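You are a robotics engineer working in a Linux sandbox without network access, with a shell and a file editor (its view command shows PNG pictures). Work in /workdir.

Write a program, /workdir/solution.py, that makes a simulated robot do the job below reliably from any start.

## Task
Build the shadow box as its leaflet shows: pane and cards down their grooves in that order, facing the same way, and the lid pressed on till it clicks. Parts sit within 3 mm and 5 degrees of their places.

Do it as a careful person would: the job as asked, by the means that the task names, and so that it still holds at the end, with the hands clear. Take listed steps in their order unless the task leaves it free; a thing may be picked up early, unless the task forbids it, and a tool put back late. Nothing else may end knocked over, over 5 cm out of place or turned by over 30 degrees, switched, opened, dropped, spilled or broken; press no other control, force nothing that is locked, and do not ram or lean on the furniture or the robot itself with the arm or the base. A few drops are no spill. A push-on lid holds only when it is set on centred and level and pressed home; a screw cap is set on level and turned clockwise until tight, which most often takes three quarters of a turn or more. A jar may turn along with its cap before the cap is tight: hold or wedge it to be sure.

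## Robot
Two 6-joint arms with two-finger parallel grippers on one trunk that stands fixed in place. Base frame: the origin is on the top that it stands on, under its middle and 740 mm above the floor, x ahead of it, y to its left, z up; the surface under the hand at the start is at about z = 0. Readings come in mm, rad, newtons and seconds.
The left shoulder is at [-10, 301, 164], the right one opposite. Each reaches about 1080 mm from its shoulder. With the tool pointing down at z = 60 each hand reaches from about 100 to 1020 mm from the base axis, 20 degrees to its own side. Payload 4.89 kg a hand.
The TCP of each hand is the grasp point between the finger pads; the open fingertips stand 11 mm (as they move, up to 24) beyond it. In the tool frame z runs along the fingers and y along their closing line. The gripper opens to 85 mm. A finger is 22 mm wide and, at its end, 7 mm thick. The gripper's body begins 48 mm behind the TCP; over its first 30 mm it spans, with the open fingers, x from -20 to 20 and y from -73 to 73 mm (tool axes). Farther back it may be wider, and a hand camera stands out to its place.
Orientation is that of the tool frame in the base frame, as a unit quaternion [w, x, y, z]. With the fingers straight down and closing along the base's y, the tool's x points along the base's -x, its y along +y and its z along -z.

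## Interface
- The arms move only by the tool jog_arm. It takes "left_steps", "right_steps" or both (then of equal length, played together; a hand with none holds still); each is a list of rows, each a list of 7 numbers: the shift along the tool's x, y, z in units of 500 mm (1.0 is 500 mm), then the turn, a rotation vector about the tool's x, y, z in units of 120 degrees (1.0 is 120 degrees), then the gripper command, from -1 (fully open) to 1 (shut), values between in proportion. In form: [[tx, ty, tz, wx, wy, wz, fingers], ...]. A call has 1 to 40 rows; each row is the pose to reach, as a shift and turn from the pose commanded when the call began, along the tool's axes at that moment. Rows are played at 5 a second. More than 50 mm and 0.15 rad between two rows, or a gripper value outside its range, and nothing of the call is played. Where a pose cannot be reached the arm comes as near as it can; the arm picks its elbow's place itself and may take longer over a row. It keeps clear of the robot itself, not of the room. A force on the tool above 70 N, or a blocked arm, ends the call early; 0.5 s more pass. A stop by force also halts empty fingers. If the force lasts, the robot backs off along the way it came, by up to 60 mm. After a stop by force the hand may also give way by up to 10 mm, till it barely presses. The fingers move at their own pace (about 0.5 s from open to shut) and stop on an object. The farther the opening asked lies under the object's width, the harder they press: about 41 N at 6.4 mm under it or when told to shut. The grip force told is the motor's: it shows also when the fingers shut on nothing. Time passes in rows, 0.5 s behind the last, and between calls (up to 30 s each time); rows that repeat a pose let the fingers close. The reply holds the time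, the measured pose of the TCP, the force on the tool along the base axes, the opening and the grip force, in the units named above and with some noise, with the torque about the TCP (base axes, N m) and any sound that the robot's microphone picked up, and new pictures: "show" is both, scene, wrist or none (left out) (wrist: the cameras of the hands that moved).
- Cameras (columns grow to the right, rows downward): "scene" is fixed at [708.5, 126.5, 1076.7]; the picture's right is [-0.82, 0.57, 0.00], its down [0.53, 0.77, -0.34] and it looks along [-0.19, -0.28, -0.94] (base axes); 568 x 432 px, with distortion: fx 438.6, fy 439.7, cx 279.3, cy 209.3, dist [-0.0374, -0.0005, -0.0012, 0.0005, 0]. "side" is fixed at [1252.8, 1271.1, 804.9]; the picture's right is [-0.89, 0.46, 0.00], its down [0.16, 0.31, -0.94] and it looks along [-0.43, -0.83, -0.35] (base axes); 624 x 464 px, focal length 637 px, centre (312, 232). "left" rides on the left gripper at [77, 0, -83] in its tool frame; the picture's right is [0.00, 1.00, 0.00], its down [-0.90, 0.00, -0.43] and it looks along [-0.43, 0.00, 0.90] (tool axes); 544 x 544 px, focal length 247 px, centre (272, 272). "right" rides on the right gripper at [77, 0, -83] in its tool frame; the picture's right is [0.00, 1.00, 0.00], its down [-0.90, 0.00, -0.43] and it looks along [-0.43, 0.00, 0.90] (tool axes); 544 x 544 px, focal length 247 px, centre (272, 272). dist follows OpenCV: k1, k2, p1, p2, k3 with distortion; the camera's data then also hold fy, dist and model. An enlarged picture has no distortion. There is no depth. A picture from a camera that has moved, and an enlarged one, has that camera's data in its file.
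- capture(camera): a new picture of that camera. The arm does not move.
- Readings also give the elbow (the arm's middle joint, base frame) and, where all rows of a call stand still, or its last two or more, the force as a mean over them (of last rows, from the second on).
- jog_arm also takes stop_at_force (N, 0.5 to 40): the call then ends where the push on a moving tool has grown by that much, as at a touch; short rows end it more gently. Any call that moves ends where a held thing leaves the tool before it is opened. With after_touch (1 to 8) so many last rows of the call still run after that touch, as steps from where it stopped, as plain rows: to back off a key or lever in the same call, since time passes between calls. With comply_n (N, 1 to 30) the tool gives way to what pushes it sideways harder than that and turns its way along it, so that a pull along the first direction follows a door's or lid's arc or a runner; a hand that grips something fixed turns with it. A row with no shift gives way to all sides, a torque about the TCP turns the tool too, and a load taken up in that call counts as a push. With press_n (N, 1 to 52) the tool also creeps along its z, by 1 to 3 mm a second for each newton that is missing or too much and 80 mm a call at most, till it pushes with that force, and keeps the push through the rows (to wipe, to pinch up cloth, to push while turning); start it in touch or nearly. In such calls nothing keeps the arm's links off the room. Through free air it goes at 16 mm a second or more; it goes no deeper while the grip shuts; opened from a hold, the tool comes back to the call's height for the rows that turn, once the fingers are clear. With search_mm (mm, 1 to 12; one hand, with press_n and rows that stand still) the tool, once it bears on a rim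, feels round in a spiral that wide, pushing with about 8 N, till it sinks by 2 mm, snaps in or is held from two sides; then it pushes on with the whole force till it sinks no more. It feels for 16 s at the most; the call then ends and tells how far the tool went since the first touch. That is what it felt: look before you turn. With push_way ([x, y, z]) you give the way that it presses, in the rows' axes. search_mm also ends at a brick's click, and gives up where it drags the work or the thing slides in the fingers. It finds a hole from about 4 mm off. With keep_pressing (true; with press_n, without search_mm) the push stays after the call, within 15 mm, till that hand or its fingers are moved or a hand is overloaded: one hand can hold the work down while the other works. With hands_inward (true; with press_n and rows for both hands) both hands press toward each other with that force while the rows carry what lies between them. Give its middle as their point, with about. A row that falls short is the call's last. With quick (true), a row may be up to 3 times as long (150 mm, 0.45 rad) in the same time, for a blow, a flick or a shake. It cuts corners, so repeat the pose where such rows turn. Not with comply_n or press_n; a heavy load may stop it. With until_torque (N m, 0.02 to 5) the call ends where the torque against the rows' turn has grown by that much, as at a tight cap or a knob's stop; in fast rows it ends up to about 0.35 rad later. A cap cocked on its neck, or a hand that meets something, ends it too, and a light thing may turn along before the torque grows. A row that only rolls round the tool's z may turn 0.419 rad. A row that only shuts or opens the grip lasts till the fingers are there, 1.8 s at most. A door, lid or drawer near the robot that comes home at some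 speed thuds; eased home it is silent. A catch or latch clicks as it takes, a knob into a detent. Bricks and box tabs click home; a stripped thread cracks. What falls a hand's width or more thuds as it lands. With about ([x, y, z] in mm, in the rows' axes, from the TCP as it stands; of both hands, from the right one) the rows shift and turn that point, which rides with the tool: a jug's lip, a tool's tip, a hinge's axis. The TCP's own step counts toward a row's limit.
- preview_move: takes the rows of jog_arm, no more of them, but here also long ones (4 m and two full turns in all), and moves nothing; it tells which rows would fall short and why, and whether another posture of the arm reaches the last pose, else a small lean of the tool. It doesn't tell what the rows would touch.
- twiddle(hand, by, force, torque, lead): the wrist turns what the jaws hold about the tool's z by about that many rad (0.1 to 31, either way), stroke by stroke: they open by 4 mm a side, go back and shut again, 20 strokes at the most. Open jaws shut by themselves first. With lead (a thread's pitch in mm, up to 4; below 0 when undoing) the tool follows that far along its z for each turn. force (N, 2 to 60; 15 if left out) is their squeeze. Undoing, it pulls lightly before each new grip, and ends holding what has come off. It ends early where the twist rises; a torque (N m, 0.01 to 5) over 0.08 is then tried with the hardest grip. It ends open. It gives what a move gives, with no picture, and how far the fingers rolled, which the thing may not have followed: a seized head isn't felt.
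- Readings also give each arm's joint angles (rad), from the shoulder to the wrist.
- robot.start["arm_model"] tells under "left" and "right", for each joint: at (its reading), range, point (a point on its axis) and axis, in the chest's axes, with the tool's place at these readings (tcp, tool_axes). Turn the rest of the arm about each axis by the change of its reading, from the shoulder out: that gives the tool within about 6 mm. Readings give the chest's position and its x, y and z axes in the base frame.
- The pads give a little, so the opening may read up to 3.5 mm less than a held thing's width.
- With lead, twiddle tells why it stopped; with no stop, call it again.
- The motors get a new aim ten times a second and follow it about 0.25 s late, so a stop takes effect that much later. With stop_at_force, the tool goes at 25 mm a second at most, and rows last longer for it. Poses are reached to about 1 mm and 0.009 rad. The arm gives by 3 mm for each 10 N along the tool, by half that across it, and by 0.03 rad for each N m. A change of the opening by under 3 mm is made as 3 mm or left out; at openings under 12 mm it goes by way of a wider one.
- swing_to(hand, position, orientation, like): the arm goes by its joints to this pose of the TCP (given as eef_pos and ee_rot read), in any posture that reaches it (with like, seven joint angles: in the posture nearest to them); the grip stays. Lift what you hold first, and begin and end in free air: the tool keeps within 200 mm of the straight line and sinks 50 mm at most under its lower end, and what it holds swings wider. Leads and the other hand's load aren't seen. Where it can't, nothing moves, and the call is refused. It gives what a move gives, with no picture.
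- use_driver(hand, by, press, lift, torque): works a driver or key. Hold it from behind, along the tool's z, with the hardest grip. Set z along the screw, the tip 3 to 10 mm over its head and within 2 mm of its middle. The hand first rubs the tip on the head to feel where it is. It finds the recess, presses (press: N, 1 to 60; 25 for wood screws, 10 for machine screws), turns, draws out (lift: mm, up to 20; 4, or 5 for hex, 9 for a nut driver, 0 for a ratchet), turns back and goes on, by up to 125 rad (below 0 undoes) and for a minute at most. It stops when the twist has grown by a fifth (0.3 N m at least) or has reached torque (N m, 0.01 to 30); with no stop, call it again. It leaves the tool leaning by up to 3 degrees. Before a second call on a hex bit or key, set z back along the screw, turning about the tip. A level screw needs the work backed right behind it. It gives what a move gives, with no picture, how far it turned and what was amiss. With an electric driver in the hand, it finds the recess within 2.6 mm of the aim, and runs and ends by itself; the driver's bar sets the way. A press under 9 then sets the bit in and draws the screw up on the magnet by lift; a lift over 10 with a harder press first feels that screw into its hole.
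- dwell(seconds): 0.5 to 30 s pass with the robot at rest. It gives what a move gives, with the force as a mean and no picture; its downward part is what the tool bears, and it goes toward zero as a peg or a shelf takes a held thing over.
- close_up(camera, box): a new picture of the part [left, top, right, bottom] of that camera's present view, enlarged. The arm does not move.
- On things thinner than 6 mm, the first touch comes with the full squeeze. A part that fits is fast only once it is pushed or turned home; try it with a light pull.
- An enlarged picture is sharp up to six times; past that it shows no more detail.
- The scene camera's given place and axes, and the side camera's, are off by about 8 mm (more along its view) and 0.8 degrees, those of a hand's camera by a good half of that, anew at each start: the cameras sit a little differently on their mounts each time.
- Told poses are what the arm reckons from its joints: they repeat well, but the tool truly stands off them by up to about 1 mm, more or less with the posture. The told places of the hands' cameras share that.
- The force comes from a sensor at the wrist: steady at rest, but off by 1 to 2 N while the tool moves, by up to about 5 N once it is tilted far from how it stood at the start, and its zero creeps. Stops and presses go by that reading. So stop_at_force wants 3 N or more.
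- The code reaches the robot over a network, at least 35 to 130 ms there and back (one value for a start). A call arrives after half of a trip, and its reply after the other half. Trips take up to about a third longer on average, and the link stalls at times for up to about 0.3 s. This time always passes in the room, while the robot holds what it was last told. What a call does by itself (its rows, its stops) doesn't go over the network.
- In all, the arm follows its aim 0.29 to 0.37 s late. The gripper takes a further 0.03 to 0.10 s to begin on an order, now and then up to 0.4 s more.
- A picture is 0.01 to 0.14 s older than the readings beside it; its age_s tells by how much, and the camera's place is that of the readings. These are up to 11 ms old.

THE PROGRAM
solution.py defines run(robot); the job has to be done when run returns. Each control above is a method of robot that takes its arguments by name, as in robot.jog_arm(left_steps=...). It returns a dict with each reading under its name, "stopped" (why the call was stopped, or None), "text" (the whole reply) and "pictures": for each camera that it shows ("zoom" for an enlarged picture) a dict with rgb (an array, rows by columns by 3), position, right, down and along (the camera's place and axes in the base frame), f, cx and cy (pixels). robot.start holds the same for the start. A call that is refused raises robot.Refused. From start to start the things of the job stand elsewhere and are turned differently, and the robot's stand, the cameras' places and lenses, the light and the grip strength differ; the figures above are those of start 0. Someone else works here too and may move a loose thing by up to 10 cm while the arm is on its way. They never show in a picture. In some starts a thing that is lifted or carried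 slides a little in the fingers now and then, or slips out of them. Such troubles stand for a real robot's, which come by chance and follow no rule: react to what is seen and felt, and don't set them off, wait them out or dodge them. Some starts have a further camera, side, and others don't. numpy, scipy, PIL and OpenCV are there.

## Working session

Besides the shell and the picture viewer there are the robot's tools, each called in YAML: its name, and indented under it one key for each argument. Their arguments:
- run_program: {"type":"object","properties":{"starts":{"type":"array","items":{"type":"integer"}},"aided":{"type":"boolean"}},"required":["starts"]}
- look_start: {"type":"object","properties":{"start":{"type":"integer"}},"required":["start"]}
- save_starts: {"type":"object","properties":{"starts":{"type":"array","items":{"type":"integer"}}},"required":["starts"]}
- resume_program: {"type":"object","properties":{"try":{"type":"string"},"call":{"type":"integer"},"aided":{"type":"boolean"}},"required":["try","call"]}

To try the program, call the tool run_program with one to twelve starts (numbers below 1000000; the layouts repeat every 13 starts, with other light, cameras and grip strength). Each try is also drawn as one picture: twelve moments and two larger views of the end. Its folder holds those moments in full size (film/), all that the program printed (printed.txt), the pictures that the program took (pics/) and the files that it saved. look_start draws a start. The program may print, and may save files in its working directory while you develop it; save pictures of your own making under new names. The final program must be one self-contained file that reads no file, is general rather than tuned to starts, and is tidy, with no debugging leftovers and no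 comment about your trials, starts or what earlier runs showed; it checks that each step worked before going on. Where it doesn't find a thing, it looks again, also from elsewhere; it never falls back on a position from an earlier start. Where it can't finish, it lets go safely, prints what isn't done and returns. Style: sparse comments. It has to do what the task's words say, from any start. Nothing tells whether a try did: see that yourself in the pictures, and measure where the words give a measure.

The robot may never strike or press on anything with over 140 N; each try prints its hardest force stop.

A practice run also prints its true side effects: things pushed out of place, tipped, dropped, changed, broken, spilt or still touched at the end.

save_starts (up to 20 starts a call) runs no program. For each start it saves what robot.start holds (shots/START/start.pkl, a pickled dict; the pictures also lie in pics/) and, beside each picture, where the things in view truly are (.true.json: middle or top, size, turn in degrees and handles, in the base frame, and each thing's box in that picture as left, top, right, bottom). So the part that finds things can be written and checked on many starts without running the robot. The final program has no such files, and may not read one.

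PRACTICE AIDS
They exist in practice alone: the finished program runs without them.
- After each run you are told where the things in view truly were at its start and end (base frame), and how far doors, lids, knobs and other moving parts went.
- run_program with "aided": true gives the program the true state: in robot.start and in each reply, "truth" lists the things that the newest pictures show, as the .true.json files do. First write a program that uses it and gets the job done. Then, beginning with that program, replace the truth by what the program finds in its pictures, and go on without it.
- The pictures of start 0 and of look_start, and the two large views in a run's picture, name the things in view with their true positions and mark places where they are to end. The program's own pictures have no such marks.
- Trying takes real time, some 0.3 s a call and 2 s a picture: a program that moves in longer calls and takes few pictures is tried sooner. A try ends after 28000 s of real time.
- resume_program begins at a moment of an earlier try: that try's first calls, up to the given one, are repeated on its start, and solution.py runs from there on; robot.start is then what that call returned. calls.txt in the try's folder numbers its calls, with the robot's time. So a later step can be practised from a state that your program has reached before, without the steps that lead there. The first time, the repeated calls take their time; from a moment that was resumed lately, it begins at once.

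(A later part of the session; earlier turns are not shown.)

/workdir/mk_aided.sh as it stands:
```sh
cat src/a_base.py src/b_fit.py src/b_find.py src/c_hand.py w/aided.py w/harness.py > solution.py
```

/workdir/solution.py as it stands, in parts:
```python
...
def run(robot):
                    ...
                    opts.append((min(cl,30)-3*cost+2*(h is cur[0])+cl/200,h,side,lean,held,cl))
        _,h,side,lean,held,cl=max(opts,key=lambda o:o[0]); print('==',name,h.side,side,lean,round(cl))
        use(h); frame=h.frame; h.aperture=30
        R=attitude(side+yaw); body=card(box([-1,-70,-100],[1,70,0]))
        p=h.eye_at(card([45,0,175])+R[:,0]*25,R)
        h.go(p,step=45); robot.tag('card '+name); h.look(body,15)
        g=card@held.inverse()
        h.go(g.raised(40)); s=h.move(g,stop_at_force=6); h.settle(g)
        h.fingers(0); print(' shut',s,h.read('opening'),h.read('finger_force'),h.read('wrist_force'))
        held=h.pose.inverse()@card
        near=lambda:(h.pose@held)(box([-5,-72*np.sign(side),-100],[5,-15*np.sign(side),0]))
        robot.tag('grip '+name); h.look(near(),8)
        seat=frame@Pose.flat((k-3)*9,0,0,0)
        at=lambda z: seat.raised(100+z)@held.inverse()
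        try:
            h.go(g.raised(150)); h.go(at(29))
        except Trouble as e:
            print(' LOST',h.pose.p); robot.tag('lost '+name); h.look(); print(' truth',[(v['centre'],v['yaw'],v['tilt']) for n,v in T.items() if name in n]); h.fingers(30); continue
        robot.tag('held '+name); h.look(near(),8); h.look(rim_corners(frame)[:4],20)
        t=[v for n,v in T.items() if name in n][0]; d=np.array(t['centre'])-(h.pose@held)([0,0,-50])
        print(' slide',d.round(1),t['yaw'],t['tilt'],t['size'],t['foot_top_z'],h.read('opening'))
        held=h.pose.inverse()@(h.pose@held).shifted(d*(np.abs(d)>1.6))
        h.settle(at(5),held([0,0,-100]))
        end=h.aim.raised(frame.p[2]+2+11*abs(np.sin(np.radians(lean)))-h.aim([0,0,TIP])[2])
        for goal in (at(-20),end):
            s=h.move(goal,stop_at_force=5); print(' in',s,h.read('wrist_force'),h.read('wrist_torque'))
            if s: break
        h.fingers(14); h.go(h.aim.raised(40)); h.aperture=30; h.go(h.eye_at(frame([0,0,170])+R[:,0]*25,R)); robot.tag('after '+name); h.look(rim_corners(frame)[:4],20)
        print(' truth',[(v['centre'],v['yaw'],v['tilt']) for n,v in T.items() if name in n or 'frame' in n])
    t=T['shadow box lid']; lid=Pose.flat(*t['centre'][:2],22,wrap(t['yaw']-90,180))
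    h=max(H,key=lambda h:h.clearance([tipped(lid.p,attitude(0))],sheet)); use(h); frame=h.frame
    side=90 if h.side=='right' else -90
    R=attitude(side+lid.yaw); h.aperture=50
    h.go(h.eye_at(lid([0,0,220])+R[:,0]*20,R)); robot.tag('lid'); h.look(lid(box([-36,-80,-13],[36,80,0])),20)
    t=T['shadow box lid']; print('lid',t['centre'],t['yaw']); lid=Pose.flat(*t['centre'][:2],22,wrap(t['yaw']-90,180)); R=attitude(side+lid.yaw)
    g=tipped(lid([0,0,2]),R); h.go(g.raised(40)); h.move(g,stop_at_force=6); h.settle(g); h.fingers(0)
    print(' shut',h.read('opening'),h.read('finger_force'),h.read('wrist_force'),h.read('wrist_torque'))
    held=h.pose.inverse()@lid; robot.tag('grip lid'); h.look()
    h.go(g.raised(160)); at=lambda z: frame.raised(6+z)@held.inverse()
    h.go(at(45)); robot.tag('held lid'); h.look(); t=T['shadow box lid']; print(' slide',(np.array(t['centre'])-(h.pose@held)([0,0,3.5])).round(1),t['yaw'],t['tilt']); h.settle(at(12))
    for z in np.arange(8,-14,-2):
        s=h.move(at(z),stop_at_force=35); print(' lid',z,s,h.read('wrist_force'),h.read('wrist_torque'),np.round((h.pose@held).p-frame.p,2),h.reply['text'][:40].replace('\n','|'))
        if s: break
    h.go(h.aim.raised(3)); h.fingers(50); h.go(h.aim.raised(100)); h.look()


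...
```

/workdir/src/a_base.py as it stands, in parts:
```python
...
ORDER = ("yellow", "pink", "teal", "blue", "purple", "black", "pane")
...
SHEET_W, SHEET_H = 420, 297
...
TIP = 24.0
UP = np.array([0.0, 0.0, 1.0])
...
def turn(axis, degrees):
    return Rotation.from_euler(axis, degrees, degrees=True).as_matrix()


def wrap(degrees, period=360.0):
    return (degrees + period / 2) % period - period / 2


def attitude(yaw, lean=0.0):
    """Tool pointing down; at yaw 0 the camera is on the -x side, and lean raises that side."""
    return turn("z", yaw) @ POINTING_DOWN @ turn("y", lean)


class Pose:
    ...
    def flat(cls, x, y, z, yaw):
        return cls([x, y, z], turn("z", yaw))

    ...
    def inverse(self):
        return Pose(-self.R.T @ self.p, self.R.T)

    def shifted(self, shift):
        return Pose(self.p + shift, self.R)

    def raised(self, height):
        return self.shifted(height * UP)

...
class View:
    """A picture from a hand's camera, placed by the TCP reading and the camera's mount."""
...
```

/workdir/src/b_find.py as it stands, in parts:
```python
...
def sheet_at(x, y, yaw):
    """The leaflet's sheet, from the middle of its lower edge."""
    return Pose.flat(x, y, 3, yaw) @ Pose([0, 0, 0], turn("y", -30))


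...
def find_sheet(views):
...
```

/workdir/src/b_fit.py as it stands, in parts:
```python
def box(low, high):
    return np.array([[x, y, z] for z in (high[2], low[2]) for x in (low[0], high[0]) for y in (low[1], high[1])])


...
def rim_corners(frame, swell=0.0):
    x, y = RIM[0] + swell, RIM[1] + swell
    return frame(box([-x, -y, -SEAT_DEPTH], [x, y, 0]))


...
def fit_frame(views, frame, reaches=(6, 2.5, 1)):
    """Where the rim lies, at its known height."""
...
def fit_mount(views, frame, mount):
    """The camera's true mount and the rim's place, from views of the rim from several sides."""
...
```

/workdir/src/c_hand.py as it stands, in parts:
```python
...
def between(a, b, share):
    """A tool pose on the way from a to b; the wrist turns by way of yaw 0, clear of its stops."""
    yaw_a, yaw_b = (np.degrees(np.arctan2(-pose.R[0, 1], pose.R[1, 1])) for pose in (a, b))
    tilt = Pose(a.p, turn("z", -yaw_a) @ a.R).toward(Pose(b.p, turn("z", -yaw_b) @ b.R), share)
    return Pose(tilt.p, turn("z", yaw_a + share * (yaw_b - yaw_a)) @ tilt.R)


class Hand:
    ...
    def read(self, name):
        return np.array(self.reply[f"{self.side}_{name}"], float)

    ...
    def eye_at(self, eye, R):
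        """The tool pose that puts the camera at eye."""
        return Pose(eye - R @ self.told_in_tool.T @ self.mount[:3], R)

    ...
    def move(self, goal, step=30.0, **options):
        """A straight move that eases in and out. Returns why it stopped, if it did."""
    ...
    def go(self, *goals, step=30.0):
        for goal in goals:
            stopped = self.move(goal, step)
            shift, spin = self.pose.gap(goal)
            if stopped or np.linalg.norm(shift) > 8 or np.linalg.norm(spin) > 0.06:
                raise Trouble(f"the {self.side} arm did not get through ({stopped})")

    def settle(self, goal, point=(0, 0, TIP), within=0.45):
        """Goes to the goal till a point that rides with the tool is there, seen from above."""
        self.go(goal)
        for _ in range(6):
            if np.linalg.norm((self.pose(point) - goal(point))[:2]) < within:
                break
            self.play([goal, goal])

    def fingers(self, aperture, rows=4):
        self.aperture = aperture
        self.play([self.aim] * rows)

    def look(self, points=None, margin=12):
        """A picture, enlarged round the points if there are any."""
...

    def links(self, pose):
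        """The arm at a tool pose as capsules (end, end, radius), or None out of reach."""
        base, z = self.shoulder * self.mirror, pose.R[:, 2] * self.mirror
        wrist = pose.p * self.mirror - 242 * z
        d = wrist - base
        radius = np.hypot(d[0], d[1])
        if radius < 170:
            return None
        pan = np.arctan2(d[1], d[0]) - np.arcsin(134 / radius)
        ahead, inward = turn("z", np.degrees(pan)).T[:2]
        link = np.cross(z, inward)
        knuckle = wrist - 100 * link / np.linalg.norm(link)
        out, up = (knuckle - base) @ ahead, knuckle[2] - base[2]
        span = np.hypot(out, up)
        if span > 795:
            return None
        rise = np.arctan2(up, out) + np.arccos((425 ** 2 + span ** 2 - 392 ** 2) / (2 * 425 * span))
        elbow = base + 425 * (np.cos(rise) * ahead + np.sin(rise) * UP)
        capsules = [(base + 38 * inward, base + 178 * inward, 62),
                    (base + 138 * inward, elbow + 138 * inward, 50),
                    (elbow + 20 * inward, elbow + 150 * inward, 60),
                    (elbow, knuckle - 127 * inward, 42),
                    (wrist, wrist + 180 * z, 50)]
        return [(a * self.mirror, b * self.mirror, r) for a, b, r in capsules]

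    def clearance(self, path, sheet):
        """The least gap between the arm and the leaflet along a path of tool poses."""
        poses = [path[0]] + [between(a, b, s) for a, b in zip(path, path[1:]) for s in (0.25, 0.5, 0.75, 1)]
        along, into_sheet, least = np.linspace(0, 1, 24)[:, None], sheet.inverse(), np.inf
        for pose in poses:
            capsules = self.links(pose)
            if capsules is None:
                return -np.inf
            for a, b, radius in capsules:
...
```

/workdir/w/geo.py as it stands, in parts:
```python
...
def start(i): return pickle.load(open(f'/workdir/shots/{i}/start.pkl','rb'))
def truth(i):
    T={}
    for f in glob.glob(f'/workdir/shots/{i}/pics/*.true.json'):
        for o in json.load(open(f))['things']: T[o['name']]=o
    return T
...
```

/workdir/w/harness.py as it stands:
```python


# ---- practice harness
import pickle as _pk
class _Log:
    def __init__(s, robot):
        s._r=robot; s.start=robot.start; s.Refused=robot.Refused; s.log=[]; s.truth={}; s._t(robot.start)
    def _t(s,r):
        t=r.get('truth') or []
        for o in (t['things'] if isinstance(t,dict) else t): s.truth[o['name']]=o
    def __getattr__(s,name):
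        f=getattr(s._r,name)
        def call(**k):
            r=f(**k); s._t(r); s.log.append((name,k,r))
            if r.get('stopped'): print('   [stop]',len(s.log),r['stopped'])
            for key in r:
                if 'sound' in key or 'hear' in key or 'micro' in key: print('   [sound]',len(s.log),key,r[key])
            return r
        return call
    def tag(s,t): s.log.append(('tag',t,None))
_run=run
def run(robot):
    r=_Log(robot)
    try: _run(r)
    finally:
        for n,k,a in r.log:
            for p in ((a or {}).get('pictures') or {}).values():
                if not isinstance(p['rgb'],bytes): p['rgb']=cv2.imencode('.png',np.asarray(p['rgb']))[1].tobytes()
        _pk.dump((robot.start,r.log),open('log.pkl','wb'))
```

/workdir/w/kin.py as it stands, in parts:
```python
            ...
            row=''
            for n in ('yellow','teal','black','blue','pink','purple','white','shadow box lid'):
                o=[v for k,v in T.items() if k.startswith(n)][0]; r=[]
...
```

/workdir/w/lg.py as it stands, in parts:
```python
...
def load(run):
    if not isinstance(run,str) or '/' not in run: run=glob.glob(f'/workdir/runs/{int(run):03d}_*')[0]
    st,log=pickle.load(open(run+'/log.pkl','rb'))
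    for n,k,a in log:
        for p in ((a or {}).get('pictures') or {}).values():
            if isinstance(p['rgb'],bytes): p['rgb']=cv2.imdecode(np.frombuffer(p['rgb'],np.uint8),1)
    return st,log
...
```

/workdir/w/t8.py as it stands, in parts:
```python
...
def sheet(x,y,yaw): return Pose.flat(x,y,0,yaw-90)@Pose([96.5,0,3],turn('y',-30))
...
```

View /workdir/w/m.png

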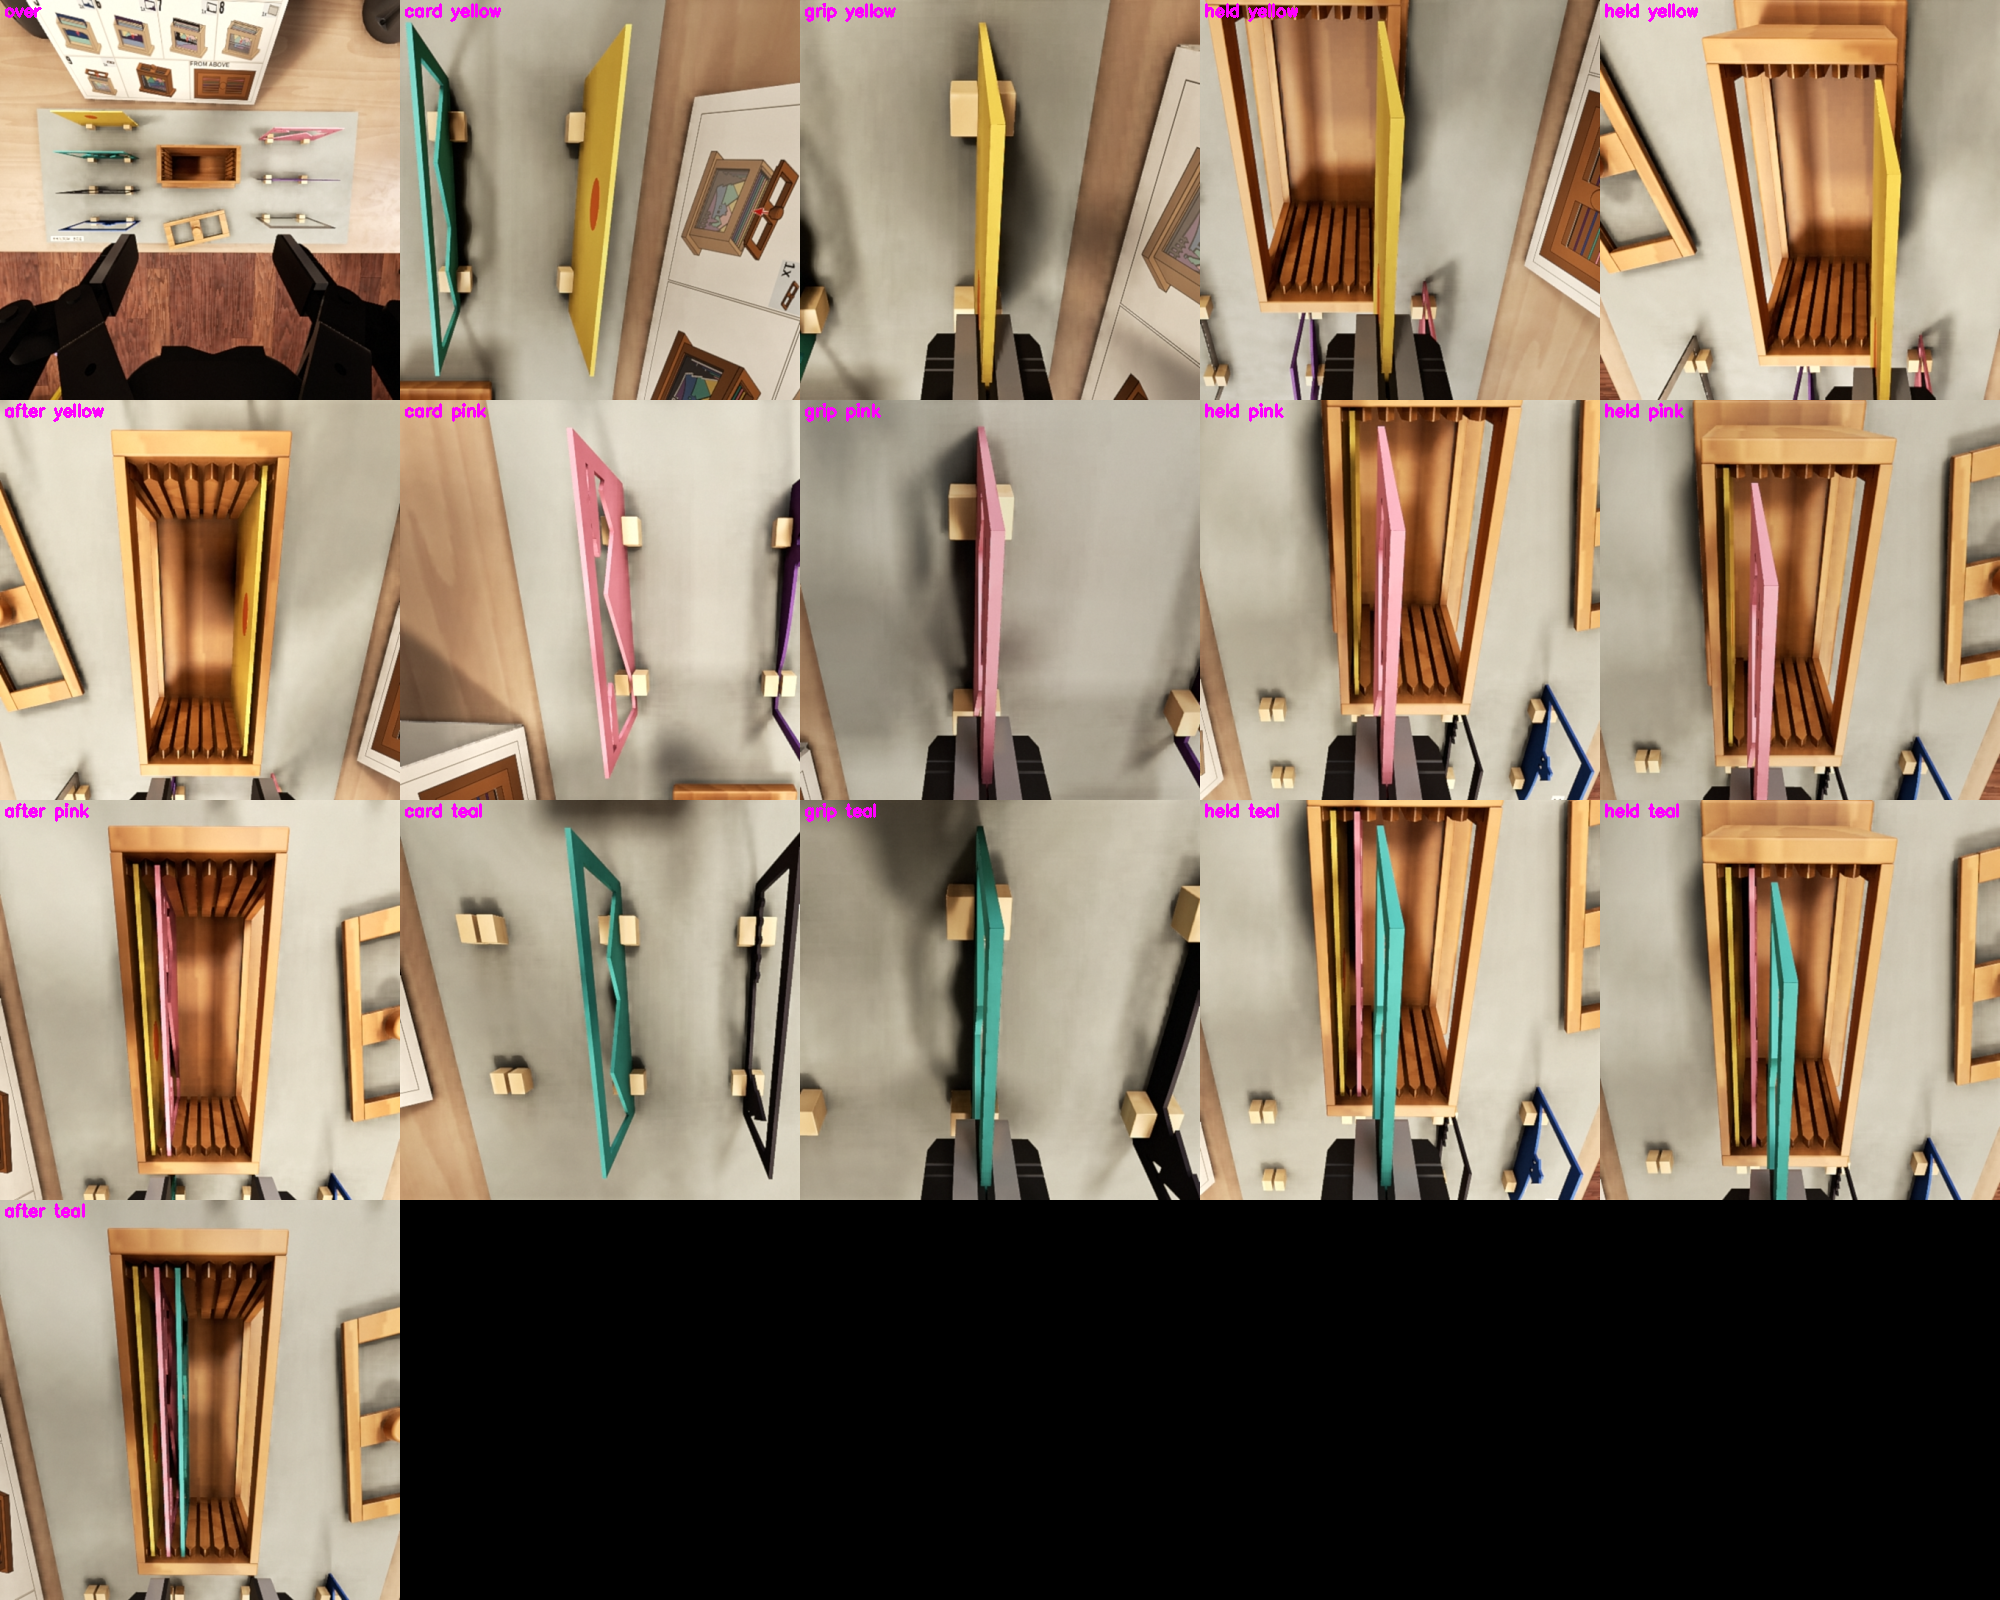

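```bash
cd /workdir && python3 - <<'E'
s=open('src/c_hand.py').read()
old=s[s.index('    def links(self, pose):'):]
new='''    def links(self, pose):
        """The arm at a tool pose as capsules (end, end, radius), and how much reach is to spare."""
        base, z = self.shoulder * self.mirror, pose.R[:, 2] * self.mirror
        wrist = pose.p * self.mirror - 242 * z
        d = wrist - base
        pan = np.arctan2(d[1], d[0]) - np.arcsin(134 / max(np.hypot(d[0], d[1]), 135))
        ahead, inward = turn("z", np.degrees(pan)).T[:2]
        link = np.cross(z, inward)
        knuckle = wrist - 100 * link / np.linalg.norm(link)
        out, up = (knuckle - base) @ ahead, knuckle[2] - base[2]
        span = np.hypot(out, up)
        rise = np.arctan2(up, out) + np.arccos(min((425 ** 2 + span ** 2 - 392 ** 2) / (2 * 425 * span), 1))
        elbow = base + 425 * (np.cos(rise) * ahead + np.sin(rise) * UP)
        capsules = [(base + 38 * inward, base + 178 * inward, 62),
                    (base + 138 * inward, elbow + 138 * inward, 50),
                    (elbow + 20 * inward, elbow + 150 * inward, 60),
                    (elbow, knuckle - 127 * inward, 42),
                    (wrist, wrist + 180 * z, 50)]
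        return [(a * self.mirror, b * self.mirror, r) for a, b, r in capsules], min(800 - span, span - 200)

    def room(self, path, sheet):
        """The least that is to spare along a path of tool poses, in reach or towards the leaflet."""
        poses = [path[0]] + [between(a, b, s) for a, b in zip(path, path[1:]) for s in (0.25, 0.5, 0.75, 1)]
        along, into_sheet, least = np.linspace(0, 1, 24)[:, None], sheet.inverse(), np.inf
        for pose in poses:
            capsules, spare = self.links(pose)
            least = min(least, spare)
            for a, b, radius in capsules:
                q = into_sheet(a + along * (b - a))
                nearest = np.clip(q, [-4, -SHEET_W / 2, 0], [0, SHEET_W / 2, SHEET_H + 3])
                least = min(least, np.linalg.norm(q - nearest, axis=1).min() - radius)
        return least
'''
open('src/c_hand.py','w').write(s.replace(old,new))
E
cat > w/t12.py <<'E'
import sys,time; sys.path.insert(0,'w')
import geo,pickle
for f in ('a_base','b_fit','b_find','c_hand'): exec(open(f'src/{f}.py').read())
def tipped(p,R): return Pose(np.asarray(p,float)-TIP*R[:,2],R)
LF=pickle.load(open('w/leaf.pkl','rb')); LF[8]=(184,104,91)
for i in range(13):
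    class R: start=geo.start(i)
    H=[Hand(R,s) for s in('left','right')]; t=time.time()
    sh=sheet_at(LF[i][0]+96.5*np.sin(np.radians(LF[i][2])),LF[i][1]-96.5*np.cos(np.radians(LF[i][2])),LF[i][2]-90)
    T=geo.truth(i); fy=T['shadow box frame']['centre'][1]; row=''; frame=Pose.flat(445,fy,130,0)
    print('--',i,np.round(LF[i]),fy)
    for h in H:
        cal=[h.eye_at(frame([0,0,ht])+attitude(yaw)[:,0]*off,attitude(yaw,lean)) for yaw,lean,ht,off in [(90,0,140,25),(90,25,220,0),(-90,0,220,15),(-90,25,150,0)]]
        ov=[h.eye_at(np.array([300,fy,480]),attitude(0,0)),h.eye_at(np.array([500,fy,460]),attitude(0,15))]
        pk=Pose([240,-270*h.mirror[1],640],attitude(0))
        print('  ',h.side,'cal',[round(h.room([p],sh)) for p in cal],round(h.room(cal,sh)),'over',[round(h.room([p],sh)) for p in ov],'park',round(h.room([h.pose,pk,ov[0]],sh)),round(h.room([h.pose,ov[0]],sh)),round(h.room([h.pose],sh)))
    for h in H:
      row=''
      for k,n in enumerate(ORDER):
        c=[v for m,v in T.items() if n in m][0]['centre']; res=[]; card=Pose.flat(c[0],c[1],109,0); seat=frame@Pose.flat((k-3)*9,0,0,0)
        for lean,off in[(-10,0),(-20,0),(-20,25)]:
            o={}
            for yaw in(90,-90):
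                Rr=attitude(yaw,lean); held=tipped(np.array([0,0,-27])+attitude(yaw)[:,0]*off,Rr).inverse()
                for dx in(35,-35):
                    o[yaw,dx]=h.room([p@held.inverse() for p in(seat.raised(129),card.shifted([dx,0,150]),card,card.raised(150),seat.raised(129),seat.raised(30))],sh)
            b=max(o,key=o.get); res.append(f'{o[b]:.0f}')
        row+=n+':'+'/'.join(res)+' '
      print('  ',h.side[0],row)
E
python3 w/t12.py
```

```text
-- 0 [174. -22.  88.] -50.0
   left cal [108, 107, 104, 78] 78 over [137, 36] park 67 131 131
   right cal [73, 73, 73, 51] 51 over [101, 22] park 32 32 32
   l yellow:89/92/97 pink:102/94/89 teal:60/64/70 blue:-9/3/11 purple:83/84/79 black:28/35/41 pane:57/56/55 
   r yellow:59/72/76 pink:69/62/58 teal:41/49/54 blue:10/12/13 purple:40/39/41 black:24/28/31 pane:5/6/9 
-- 1 [ 183. -120.   89.] -50.0
   left cal [186, 181, 156, 135] 135 over [145, 34] park 76 145 170
   right cal [71, 73, 65, 47] 47 over [72, 21] park 47 47 47
   l yellow:87/85/85 pink:120/113/107 teal:98/130/138 blue:15/55/72 purple:165/131/124 black:59/101/111 pane:147/129/124 
   r yellow:55/62/66 pink:73/69/54 teal:41/49/54 blue:-0/6/9 purple:49/47/47 black:20/26/31 pane:17/15/17 
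-- 2 [ 179. -116.   89.] -100.0
   left cal [175, 181, 123, 96] 96 over [115, 8] park 76 115 133
   right cal [63, 69, 57, 32] 32 over [67, 15] park 43 46 46
   l yellow:70/92/91 pink:114/109/97 teal:40/84/105 blue:-39/1/20 purple:157/144/137 black:2/45/64 pane:140/139/134 
   r yellow:32/45/51 pink:65/67/67 teal:15/26/33 blue:-20/-13/-8 purple:45/41/37 black:-2/6/12 pane:15/11/11 
-- 3 [178.  -7.  93.] 100.0
   left cal [81, 57, 97, 87] 57 over [113, 45] park 28 28 28
   right cal [83, 65, 103, 87] 62 over [115, 7] park 64 96 96
   l yellow:85/81/80 pink:44/65/76 teal:78/71/65 blue:25/27/30 purple:43/53/56 black:51/51/53 pane:37/38/39 
   r yellow:85/82/77 pink:72/75/79 teal:84/75/70 blue:41/40/38 purple:34/40/44 black:66/65/60 pane:-45/-2/5 
-- 4 [191.  75.  90.] 50.0
   left cal [75, 65, 86, 77] 62 over [102, 30] park 41 41 41
   right cal [140, 105, 160, 144] 105 over [145, 34] park 76 145 145
   l yellow:86/76/67 pink:64/72/77 teal:71/65/62 blue:17/18/19 purple:37/43/47 black:46/44/45 pane:11/16/19 
   r yellow:85/82/81 pink:111/109/109 teal:141/130/120 blue:106/103/102 purple:74/83/91 black:123/120/108 pane:21/46/56 
-- 5 [163.   9.  94.] 100.0
   left cal [58, 37, 74, 64] 37 over [89, 24] park 31 47 47
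   right cal [80, 59, 101, 86] 58 over [114, 7] park 59 113 113
   l yellow:70/59/54 pink:33/53/60 teal:53/48/44 blue:1/5/7 purple:27/32/35 black:26/26/28 pane:18/18/18 
   r yellow:94/77/71 pink:66/70/75 teal:81/71/65 blue:41/39/38 purple:29/34/39 black:62/61/54 pane:-23/-7/-0 
-- 6 [180. -14.  87.] 0.0
   left cal [110, 104, 113, 92] 92 over [141, 52] park 72 96 96
   right cal [79, 73, 85, 65] 63 over [111, 25] park 47 51 51
   l yellow:96/93/92 pink:103/101/102 teal:81/83/86 blue:18/24/29 purple:79/84/86 black:51/54/58 pane:55/56/57 
   r yellow:85/81/78 pink:73/74/72 teal:63/69/71 blue:24/25/26 purple:39/40/43 black:42/46/47 pane:2/5/10 
-- 7 [160.  -2.  90.] -50.0
   left cal [79, 77, 77, 54] 54 over [108, 17] park 42 100 100
   right cal [78, 77, 78, 57] 57 over [106, 30] park 29 29 29
   l yellow:63/66/71 pink:76/68/64 teal:36/40/45 blue:-32/-18/-12 purple:57/58/54 black:5/12/17 pane:32/31/29 
   r yellow:48/70/80 pink:75/67/64 teal:44/54/59 blue:23/23/24 purple:46/46/48 black:32/36/39 pane:13/14/18 
-- 8 [184 104  91] 50.0
   left cal [65, 54, 77, 69] 52 over [81, 21] park 28 28 28
   right cal [159, 105, 180, 165] 105 over [145, 34] park 76 131 131
   l yellow:76/76/70 pink:47/56/61 teal:62/56/52 blue:10/9/10 purple:21/28/33 black:37/35/35 pane:-4/2/6 
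   r yellow:100/92/91 pink:100/122/121 teal:160/139/121 blue:129/123/116 purple:55/89/99 black:144/126/116 pane:0/40/57 
-- 9 [167. -40.  88.] 0.0
   left cal [116, 110, 119, 96] 96 over [146, 60] park 71 96 96
   right cal [57, 53, 62, 41] 41 over [87, 4] park 34 34 34
   l yellow:102/105/110 pink:112/109/105 teal:75/78/84 blue:13/23/30 purple:89/91/93 black:45/51/57 pane:68/68/67 
   r yellow:57/60/58 pink:56/51/48 teal:33/40/44 blue:-6/-3/-2 purple:25/24/26 black:12/17/20 pane:-8/-7/-5 
-- 10 [172.  26.  88.] 100.0
   left cal [68, 54, 87, 78] 54 over [102, 28] park 32 32 32
   right cal [83, 59, 107, 93] 59 over [115, 7] park 58 93 93
   l yellow:84/83/79 pink:42/58/65 teal:68/58/53 blue:14/13/14 purple:25/33/37 black:41/39/39 pane:8/11/14 
   r yellow:100/84/73 pink:55/62/69 teal:85/76/67 blue:52/51/51 purple:14/24/33 black:72/62/60 pane:-47/-18/-7 
-- 11 [189. -56.  90.] 50.0
   left cal [135, 112, 144, 125] 112 over [165, 81] park 76 84 84
   right cal [78, 72, 88, 70] 63 over [109, 21] park 60 74 74
   l yellow:84/82/82 pink:101/119/124 teal:113/114/117 blue:56/61/67 purple:95/107/109 black:84/87/91 pane:88/88/89 
   r yellow:84/81/78 pink:76/76/76 teal:70/74/73 blue:21/24/25 purple:41/44/46 black:45/48/50 pane:-1/6/11 
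-- 12 [175. -77.  90.] -100.0
   left cal [142, 146, 120, 86] 86 over [115, 8] park 76 115 118
   right cal [64, 69, 57, 32] 32 over [83, 14] park 25 25 25
   l yellow:96/94/94 pink:126/105/89 teal:67/81/90 blue:-21/21/33 purple:116/102/95 black:27/51/61 pane:102/99/94 
   r yellow:45/57/63 pink:66/65/62 teal:25/34/40 blue:-14/-8/-3 purple:42/38/33 black:5/13/17 pane:10/9/9 
```

```bash
cd /workdir && cat > w/aided.py <<'E'

def tipped(p,R): return Pose(np.asarray(p,float)-TIP*R[:,2],R)
def park(h):
    h.go(Pose([240,-270*h.mirror[1],640],attitude(0)),step=48)
def run(robot):
    T=robot.truth
    tr=lambda name:[v for n,v in T.items() if name in n][0]
    def frame_truth():
        t=tr('box frame'); return Pose.flat(*t['centre'][:2],130,wrap(t['yaw']-90,180))
    frame0=frame_truth(); F=frame0.p
    H=[Hand(robot,s) for s in('left','right')]
    sheet,sc=find_sheet([View(robot.start['pictures'][h.side],h.pose.p,h.mount) for h in H])
    cur=[None]
    def use(h):
        if cur[0] is h: return
        park(H[1-H.index(h)]); first=cur[0] is None; cur[0]=h
        if first:
            for eye,lean in(([300,F[1],480],0),([470,F[1],430],12)):
                h.go(h.eye_at(np.array(eye),attitude(0,lean)),step=45); robot.tag('over'); h.look()
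                for y in(-220,220): robot.tag('column'); h.look(box([320,F[1]+y-110,9],[620,F[1]+y+110,109]),0)
        if h.frame is None:
            views=[]; frame0=frame_truth()
            for yaw,lean,ht,off in [(90,0,140,25),(90,25,220,0),(-90,0,220,15),(-90,25,150,0)]:
                h.go(h.eye_at(frame0([0,0,ht])+attitude(yaw)[:,0]*off,attitude(yaw,lean)),step=45)
                robot.tag('cal'); views.append(h.look(rim_corners(frame0)[:4],20))
            h.mount,h.frame,share=fit_mount(views,frame0,h.mount)
            print(h.side,'mount',(h.mount-h.told_mount).round(4),h.frame.p.round(2),round(h.frame.yaw,2),share, tr('box frame')['centre'])
            robot.tag(('mount',h.side,h.mount))
    for k,name in enumerate(ORDER):
        t=tr(name)
        c=np.array(t['centre']); yaw=t['yaw']-90
        card=Pose.flat(c[0],c[1],109,yaw); opts=[]; seat=frame_truth()@Pose.flat((k-3)*9,0,0,0)
        for h in H:
            for side in(90,-90):
                for cost,(lean,off) in enumerate([(-10,0),(-20,0),(-20,25)]):
                  for dx in(35,-35):
                    R=attitude(side,lean); held=tipped(np.array([0,0,-27])+attitude(side)[:,0]*off,R).inverse()
                    cl=h.room([p@held.inverse() for p in(seat.raised(129),card.shifted([dx,0,150]),card,card.raised(150),seat.raised(129),seat.raised(30))],sheet)
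                    opts.append((min(cl,30)-3*cost+2*(h is cur[0])+cl/200+(dx>0),h,side,lean,held,cl,dx,off))
        _,h,side,lean,held,cl,dx,off=max(opts,key=lambda o:o[0]); print('==',name,h.side,side,lean,off,dx,round(cl))
        use(h); frame=h.frame; h.aperture=30
        body=card(box([-1,-70,-100],[1,70,0]))
        g=card@held.inverse()
        h.go(g.shifted([dx,0,150]),step=45); robot.tag('card '+name); h.look(body,15)
        t=tr(name)
        if np.linalg.norm(t['centre']-c)>1.5: print(' MOVED',c,t)
        h.go(g.raised(40)); s=h.move(g,stop_at_force=6); h.settle(g)
        h.fingers(0); print(' shut',s,h.read('opening'),h.read('finger_force'),h.read('wrist_force'))
        held=h.pose.inverse()@card
        near=lambda:(h.pose@held)(box([-5,-72*np.sign(side),-100],[5,-15*np.sign(side),0]))
        robot.tag('grip '+name); h.look(near(),8)
        seat=frame@Pose.flat((k-3)*9,0,0,0)
        at=lambda z: seat.raised(100+z)@held.inverse()
        try:
            h.go(g.raised(150)); h.go(at(29))
        except Trouble as e:
            print(' LOST',h.pose.p); robot.tag('lost '+name); h.look(); t=tr(name); print(' truth',t['centre'],t['yaw'],t['tilt']); h.fingers(30); h.go(h.aim.raised(260-h.aim.p[2])); continue
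        robot.tag('held '+name); v=h.look(np.r_[near(),rim_corners(frame)[:4]],12)
        t=tr(name); d=np.array(t['centre'])-(h.pose@held)([0,0,-50])
        f2,share=fit_frame([v],frame)
        print(' slide',d.round(1),t['yaw'],t['tilt'],t['foot_top_z'],h.read('opening'),'frame',(f2.p-frame.p).round(2),round(f2.yaw,2),round(share,2),tr('box frame')['centre'],tr('box frame')['yaw'])
        if np.linalg.norm((frame_truth().p-frame.p)[:2])>3: print(' FRAME MOVED'); f2=frame_truth()
        h.frame=frame=f2; seat=frame@Pose.flat((k-3)*9,0,0,0)
        held=h.pose.inverse()@(h.pose@held).shifted(d*(np.abs(d)>1.6))
        h.settle(at(5),held([0,0,-100]))
        end=h.aim.raised(frame.p[2]+2+11*abs(np.sin(np.radians(lean)))-h.aim([0,0,TIP])[2])
        for goal in (at(-20),end):
            s=h.move(goal,stop_at_force=5); print(' in',s,h.read('wrist_force'),h.read('wrist_torque'))
            if s: break
        h.fingers(14); h.go(h.aim.raised(40)); h.aperture=30; h.go(at(29)); robot.tag('after '+name); h.look(rim_corners(frame)[:4],20)
        print(' truth',[(v['centre'],v['yaw'],v['tilt']) for n,v in T.items() if name in n or 'frame' in n])
    t=T['shadow box lid']; lid=Pose.flat(*t['centre'][:2],22,wrap(t['yaw']-90,180)); opts=[]
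    for h in H:
        for side in(90,-90,0):
            held=tipped([0,0,2],attitude(side)).inverse()
            cl=h.room([p@held.inverse() for p in(lid.raised(200),lid,lid.raised(160),frame.raised(50),frame)],sheet)
            print(h.side,side,cl)
            if side: opts.append((min(cl,30)+2*(h is cur[0])+cl/200,h,side,cl))
    _,h,side,cl=max(opts,key=lambda o:o[0]); print('== lid',h.side,side,cl); use(h); frame=h.frame
    R=attitude(side+lid.yaw); h.aperture=50
    h.go(h.eye_at(lid([0,0,240])+R[:,0]*40,R)); robot.tag('lid'); h.look(lid(box([-36,-80,-13],[36,80,0])),20)
    t=T['shadow box lid']; print('lid',t['centre'],t['yaw'],lid.p); lid=Pose.flat(*t['centre'][:2],22,wrap(t['yaw']-90,180)); R=attitude(side+lid.yaw)
    g=tipped(lid([0,0,2]),R); h.go(g.raised(50)); robot.tag('near lid'); h.look(); print(T['shadow box lid']['centre']); h.move(g,stop_at_force=6); h.settle(g); h.fingers(0)
    print(' shut',h.read('opening'),h.read('finger_force'),h.read('wrist_force'),h.read('wrist_torque'))
    held=h.pose.inverse()@lid; robot.tag('grip lid'); h.look()
    h.go(g.raised(160)); at=lambda z: frame.raised(6+z)@held.inverse()
    h.go(at(45)); robot.tag('held lid'); h.look(); t=T['shadow box lid']; print(' slide',(np.array(t['centre'])-(h.pose@held)([0,0,3.5])).round(1),t['yaw'],t['tilt']); h.settle(at(12))
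    for z in np.arange(8,-18,-2):
        s=h.move(at(z),stop_at_force=40); print(' lid',z,s,h.read('wrist_force'),h.read('wrist_torque'),np.round((h.pose@held).p-frame.p,2),[l for l in h.reply['text'].split('\n') if 'click' in l or 'sound' in l])
        if s: break
    h.go(h.aim.raised(3)); h.fingers(50); h.go(h.aim.raised(120)); robot.tag('end lid'); h.look(rim_corners(frame)[:4],20); print(T['shadow box lid'])
E
sh mk_aided.sh
```

```text
(no output)
```

run_program:
  starts: [0,2,10]
  aided: true

```text
start 0: the program crashed; ended at 267 s after 165 calls; force stops 0; side effects: shadow yellow is still touched; picture: runs/008_start0/film.png
truly, at the start (base frame, mm): shadow box frame middle [445.0, -50.0, 70.0], turned 90.0 degrees; white rimmed pane middle [576.0, 167.0, 59.0], turned 91.0 degrees; black scenery card middle [511.0, -274.0, 59.0], turned 91.0 degrees; purple scenery card middle [477.0, 166.0, 59.0], turned 91.0 degrees; blue scenery card middle [590.0, -273.0, 59.0], turned 91.0 degrees; teal scenery card middle [430.0, -275.0, 59.0], turned 91.0 degrees; pink scenery card middle [375.0, 165.0, 59.0], turned 91.0 degrees; yellow scenery card middle [351.0, -275.0, 59.0], turned 91.0 degrees; shadow box lid middle [598.0, -94.0, 26.0], turned -58.0 degrees; shadow box leaflet middle [174.0, -22.0, 133.0], turned 88.0 degrees
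truly, at the end (base frame, mm): shadow box frame middle [445.0, -50.0, 70.0], turned 90.0 degrees; white rimmed pane middle [547.0, -51.0, 38.0], turned 99.0 degrees; black scenery card middle [510.0, -274.0, 59.0], turned 91.0 degrees; purple scenery card middle [318.0, -35.0, 16.0], turned 87.0 degrees; blue scenery card middle [339.0, -48.0, 14.0], turned 89.0 degrees; teal scenery card middle [329.0, -59.0, 12.0], turned 88.0 degrees; pink scenery card middle [319.0, -32.0, 10.0], turned 88.0 degrees; yellow scenery card middle [543.0, -50.0, 39.0], turned 92.0 degrees; shadow box lid middle [598.0, -94.0, 25.0], turned -58.0 degrees; shadow box board middle [477.0, -54.0, 13.0], turned 91.0 degrees; shadow box leaflet middle [174.0, -22.0, 133.0], turned 88.0 degrees
 much as was asked; the commanded pose now lies on the row's line, as far along as the tool got [-0.4  0.1  0.4] [ 0.01 -0.01 -0.01]
 truth [([445.0, -50.0, 70.0], 90.0, 0), ([318.0, -35.0, 16.0], 87.0, 90)]
== black right -90 -20 0 35 31
 shut None 1.6 33.8 [-1.  -0.6  0.1]
   [stop] 174 stopped in row 5 (right hand): the held thing left the tool; the commanded pose is now the measured one
 LOST [ 510.3 -265.8  197.9]
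 truth [510.0, -274.0, 59.0] 91.0 0
== pane left 90 -10 0 35 56
 shut None 2.0 34.9 [-0.7  0.5  0.7]
 slide [-0.8  0.  -4.1] 90.0 0 [154.0, 254.0] 2.0 frame [0.02 0.54 0.  ] -0.21 0.59 [445.0, -50.0, 70.0] 90.0
   [stop] 197 stopped in row 1 (left hand): the force on the tool changed by as much as was asked; the commanded pose now lies on the row's line, as far along as the tool got
 in stopped in row 1 (left hand): the force on the tool changed by as much as was asked; the commanded pose now lies on the row's line, as far along as the tool got [-0.2  0.9  0.7] [-0.12 -0.07  0.01]
   [sound] 199 heard thud
 truth [([445.0, -50.0, 70.0], 90.0, 0), ([550.0, -50.0, 29.0], 94.0, 102)]
left 90 19.44586339824764
left -90 19.44586339824764
left 0 19.44586339824764
right 90 7.1450612829711915
right -90 7.1450612829711915
right 0 7.1450612829711915
== lid left 90 19.44586339824764
lid [598.0, -94.0, 26.0] -58.0 [598. -94.  22.]
[598.0, -94.0, 26.0]
   [stop] 209 stopped in row 3 (left hand): the force on the tool changed by as much as was asked; the commanded pose now lies on the row's line, as far along as the tool got
Traceback (most recent call last):
  File "solution.py", line 518, in run
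    try: _run(r)
         ~~~~^^^
  File "solution.py", line 486, in run
    g=tipped(lid([0,0,2]),R); h.go(g.raised(50)); robot.tag('near lid'); h.look(); print(T['shadow box lid']['centre']); h.move(g,stop_at_force=6); h.settle(g); h.fingers(0)
                                                                                                                                                    ~~~~~~~~^^^
  File "solution.py", line 346, in settle
    self.go(goal)
    ~~~~~~~^^^^^^
  File "solution.py", line 342, in go
    raise Trouble(f"the {self.side} arm did not get through ({stopped})")
<run_path>.Trouble: the left arm did not get through (None)

start 2: the program crashed; ended at 222 s after 145 calls; force stops 0; side effects: none; picture: runs/008_start2/film.png
truly, at the start (base frame, mm): shadow box frame middle [445.0, -100.0, 70.0], turned 90.0 degrees; white rimmed pane middle [574.0, 97.0, 59.0], turned 90.0 degrees; black scenery card middle [502.0, -343.0, 59.0], turned 90.0 degrees; purple scenery card middle [474.0, 98.0, 59.0], turned 90.0 degrees; blue scenery card middle [581.0, -343.0, 59.0], turned 90.0 degrees; teal scenery card middle [421.0, -342.0, 59.0], turned 90.0 degrees; pink scenery card middle [373.0, 98.0, 59.0], turned 90.0 degrees; yellow scenery card middle [342.0, -342.0, 59.0], turned 90.0 degrees; shadow box lid middle [599.0, -148.0, 26.0], turned -60.0 degrees; shadow box board middle [472.0, -122.0, 13.0], turned 90.0 degrees
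truly, at the end (base frame, mm): shadow box frame middle [445.0, -100.0, 70.0], turned 90.0 degrees; white rimmed pane middle [472.0, -100.0, 73.0], turned 90.0 degrees; black scenery card middle [463.0, -100.0, 73.0], turned 90.0 degrees; purple scenery card middle [454.0, -101.0, 73.0], turned 90.0 degrees; blue scenery card middle [445.0, -102.0, 73.0], turned 90.0 degrees; teal scenery card middle [436.0, -101.0, 73.0], turned 90.0 degrees; pink scenery card middle [427.0, -101.0, 73.0], turned 90.0 degrees; yellow scenery card middle [418.0, -101.0, 73.0], turned 90.0 degrees; shadow box lid middle [599.0, -148.0, 26.0], turned -60.0 degrees; shadow box board middle [472.0, -122.0, 13.0], turned 90.0 degrees; shadow box leaflet middle [180.0, -116.0, 133.0], turned 88.0 degrees
ce on the tool changed by as much as was asked; the commanded pose now lies on the row's line, as far along as the tool got [ 0.3 -0.1 -0.1] [0.   0.04 0.01]
 truth [([443.0, -101.0, 70.0], 90.0, 0), ([451.0, -101.0, 73.0], 90.0, 0)]
== black left -90 -20 0 -35 45
 shut None 1.6 14.5 [-0.3 -1.1 -0.1]
 slide [ 0.7 -0.4  0.6] 90.0 0 [158.0, 259.0] 1.6 frame [ 0.64 -0.21  0.  ] -0.16 0.89 [443.0, -101.0, 70.0] 90.0
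 in None [ 0.6 -0.5  0.2] [ 0.08  0.09 -0.03]
 in None [-0.3 -0.2  0.1] [ 0.03 -0.02  0.01]
 truth [([443.0, -101.0, 70.0], 90.0, 0), ([461.0, -100.0, 73.0], 90.0, 0)]
== pane left -90 -10 0 35 139
 shut None 1.9 15.0 [-2.1 -1.2  0.3]
 slide [-0.1 -0.2 -0.2] 90.0 0 [157.0, 257.0] 1.9 frame [2.26 2.26 0.  ] -0.05 0.86 [443.0, -101.0, 70.0] 90.0
 in None [-1.5 -0.5  0.5] [0.   0.29 0.  ]
 in None [-0.5 -0.7  0.3] [ 0.09  0.04 -0.01]
 truth [([445.0, -100.0, 70.0], 90.0, 0), ([472.0, -100.0, 73.0], 90.0, 0)]
left 90 53.54197177887852
left -90 53.54197177887852
left 0 53.54197177887852
right 90 -4.6165118662003835
right -90 -4.6165118662003835
right 0 -4.6165118662003835
== lid left 90 53.54197177887852
Traceback (most recent call last):
  File "solution.py", line 518, in run
    try: _run(r)
         ~~~~^^^
  File "solution.py", line 484, in run
    h.go(h.eye_at(lid([0,0,240])+R[:,0]*40,R)); robot.tag('lid'); h.look(lid(box([-36,-80,-13],[36,80,0])),20)
    ~~~~^^^^^^^^^^^^^^^^^^^^^^^^^^^^^^^^^^^^^^
  File "solution.py", line 339, in go
    stopped = self.move(goal, step)
  File "solution.py", line 335, in move
    return self.play([between(self.aim, goal, s) for s in shares] + [goal], **options)
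           ~~~~~~~~~^^^^^^^^^^^^^^^^^^^^^^^^^^^^^^^^^^^^^^^^^^^^^^^^^^^^^^^^^^^^^^^^^^
  File "solution.py", line 322, in play
    self.reply = self.robot.jog_arm(**{self.side + "_steps": rows}, show="none", **options)
                 ~~~~~~~~~~~~~~~~~~^^^^^^^^^^^^^^^^^^^^^^^^^^^^^^^^^^^^^^^^^^^^^^^^^^^^^^^^
  File "solution.py", line 508, in call
    r=f(**k); s._t(r); s.log.append((name,k,r))
Refused: row 10 steps farther than a row can; nothing moved

start 10: the program crashed; ended at 300 s after 172 calls; force stops 0; side effects: shadow lid is still touched; picture: runs/008_start10/film.png
truly, at the start (base frame, mm): shadow box frame middle [445.0, 100.0, 70.0], turned 90.0 degrees; white rimmed pane middle [576.0, 331.0, 59.0], turned 91.0 degrees; black scenery card middle [510.0, -110.0, 59.0], turned 91.0 degrees; purple scenery card middle [476.0, 330.0, 59.0], turned 91.0 degrees; blue scenery card middle [589.0, -109.0, 59.0], turned 91.0 degrees; teal scenery card middle [429.0, -111.0, 59.0], turned 91.0 degrees; pink scenery card middle [374.0, 329.0, 59.0], turned 91.0 degrees; yellow scenery card middle [350.0, -112.0, 59.0], turned 91.0 degrees; shadow box lid middle [587.0, 111.0, 26.0], turned 91.0 degrees
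truly, at the end (base frame, mm): shadow box frame middle [466.0, 34.0, 81.0], turned 93.0 degrees; white rimmed pane middle [454.0, 25.0, 152.0], turned 61.0 degrees; black scenery card middle [482.0, 33.0, 90.0], turned 93.0 degrees; purple scenery card middle [433.0, 38.0, 118.0], turned 128.0 degrees; blue scenery card middle [465.0, 33.0, 84.0], turned 93.0 degrees; teal scenery card middle [457.0, 32.0, 82.0], turned 93.0 degrees; pink scenery card middle [450.0, 23.0, 100.0], turned 3.0 degrees; yellow scenery card middle [439.0, 31.0, 76.0], turned 93.0 degrees; shadow box lid middle [448.0, 100.0, 174.0], turned 91.0 degrees; shadow box board middle [477.0, 110.0, 13.0], turned 91.0 degrees; shadow box leaflet middle [179.0, 23.0, 133.0], turned 88.0 degrees
 ] 0.9 0.18 [486.0, 34.0, 70.0] 91.0
 FRAME MOVED
 in None [ 0.6  1.4 -0.3] [-0.19  0.1   0.  ]
   [stop] 172 stopped in row 2 (left hand): the force on the tool changed by as much as was asked; the commanded pose now lies on the row's line, as far along as the tool got
 in stopped in row 2 (left hand): the force on the tool changed by as much as was asked; the commanded pose now lies on the row's line, as far along as the tool got [-0.2  0.   0. ] [-0.09 -0.03  0.03]
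 truth [([486.0, 34.0, 70.0], 91.0, 0), ([504.0, 33.0, 73.0], 91.0, 0)]
== pane left 90 -20 0 35 11
 shut None 2.1 14.5 [-3.   2.7  1. ]
 slide [-0.2 -0.8 -0.2] 91.0 0 [158.0, 258.0] 2.1 frame [ 2.31 -2.31  0.  ] 1.02 0.85 [486.0, 34.0, 70.0] 91.0
   [stop] 194 stopped in row 2 (left hand): the force on the tool changed by as much as was asked; the commanded pose now lies on the row's line, as far along as the tool got
 in stopped in row 2 (left hand): the force on the tool changed by as much as was asked; the commanded pose now lies on the row's line, as far along as the tool got [0.  1.6 0.2] [-0.23 -0.01 -0.03]
 truth [([487.0, 34.0, 70.0], 91.0, 0), ([514.0, 28.0, 143.0], 92.0, 37)]
left 90 10.742117464881943
left -90 10.742117464881943
left 0 10.742117464881943
right 90 20.95485042105797
right -90 20.95485042105797
right 0 20.95485042105797
== lid right 90 20.95485042105797
lid [587.0, 111.0, 26.0] 91.0 [587. 111.  22.]
[587.0, 111.0, 26.0]
 shut 22.0 20.9 [0.  0.3 0.3] [-0.04 -0.04  0.  ]
 slide [-0.1 -1.3  0.4] 92.0 16
Traceback (most recent call last):
  File "solution.py", line 518, in run
    try: _run(r)
         ~~~~^^^
  File "solution.py", line 490, in run
    h.go(at(45)); robot.tag('held lid'); h.look(); t=T['shadow box lid']; print(' slide',(np.array(t['centre'])-(h.pose@held)([0,0,3.5])).round(1),t['yaw'],t['tilt']); h.settle(at(12))
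                                                                                                                                                                        ~~~~~~~~^^^^^^^^
  File "solution.py", line 346, in settle
    self.go(goal)
    ~~~~~~~^^^^^^
  File "solution.py", line 342, in go
    raise Trouble(f"the {self.side} arm did not get through ({stopped})")
<run_path>.Trouble: the right arm did not get through (None)
```

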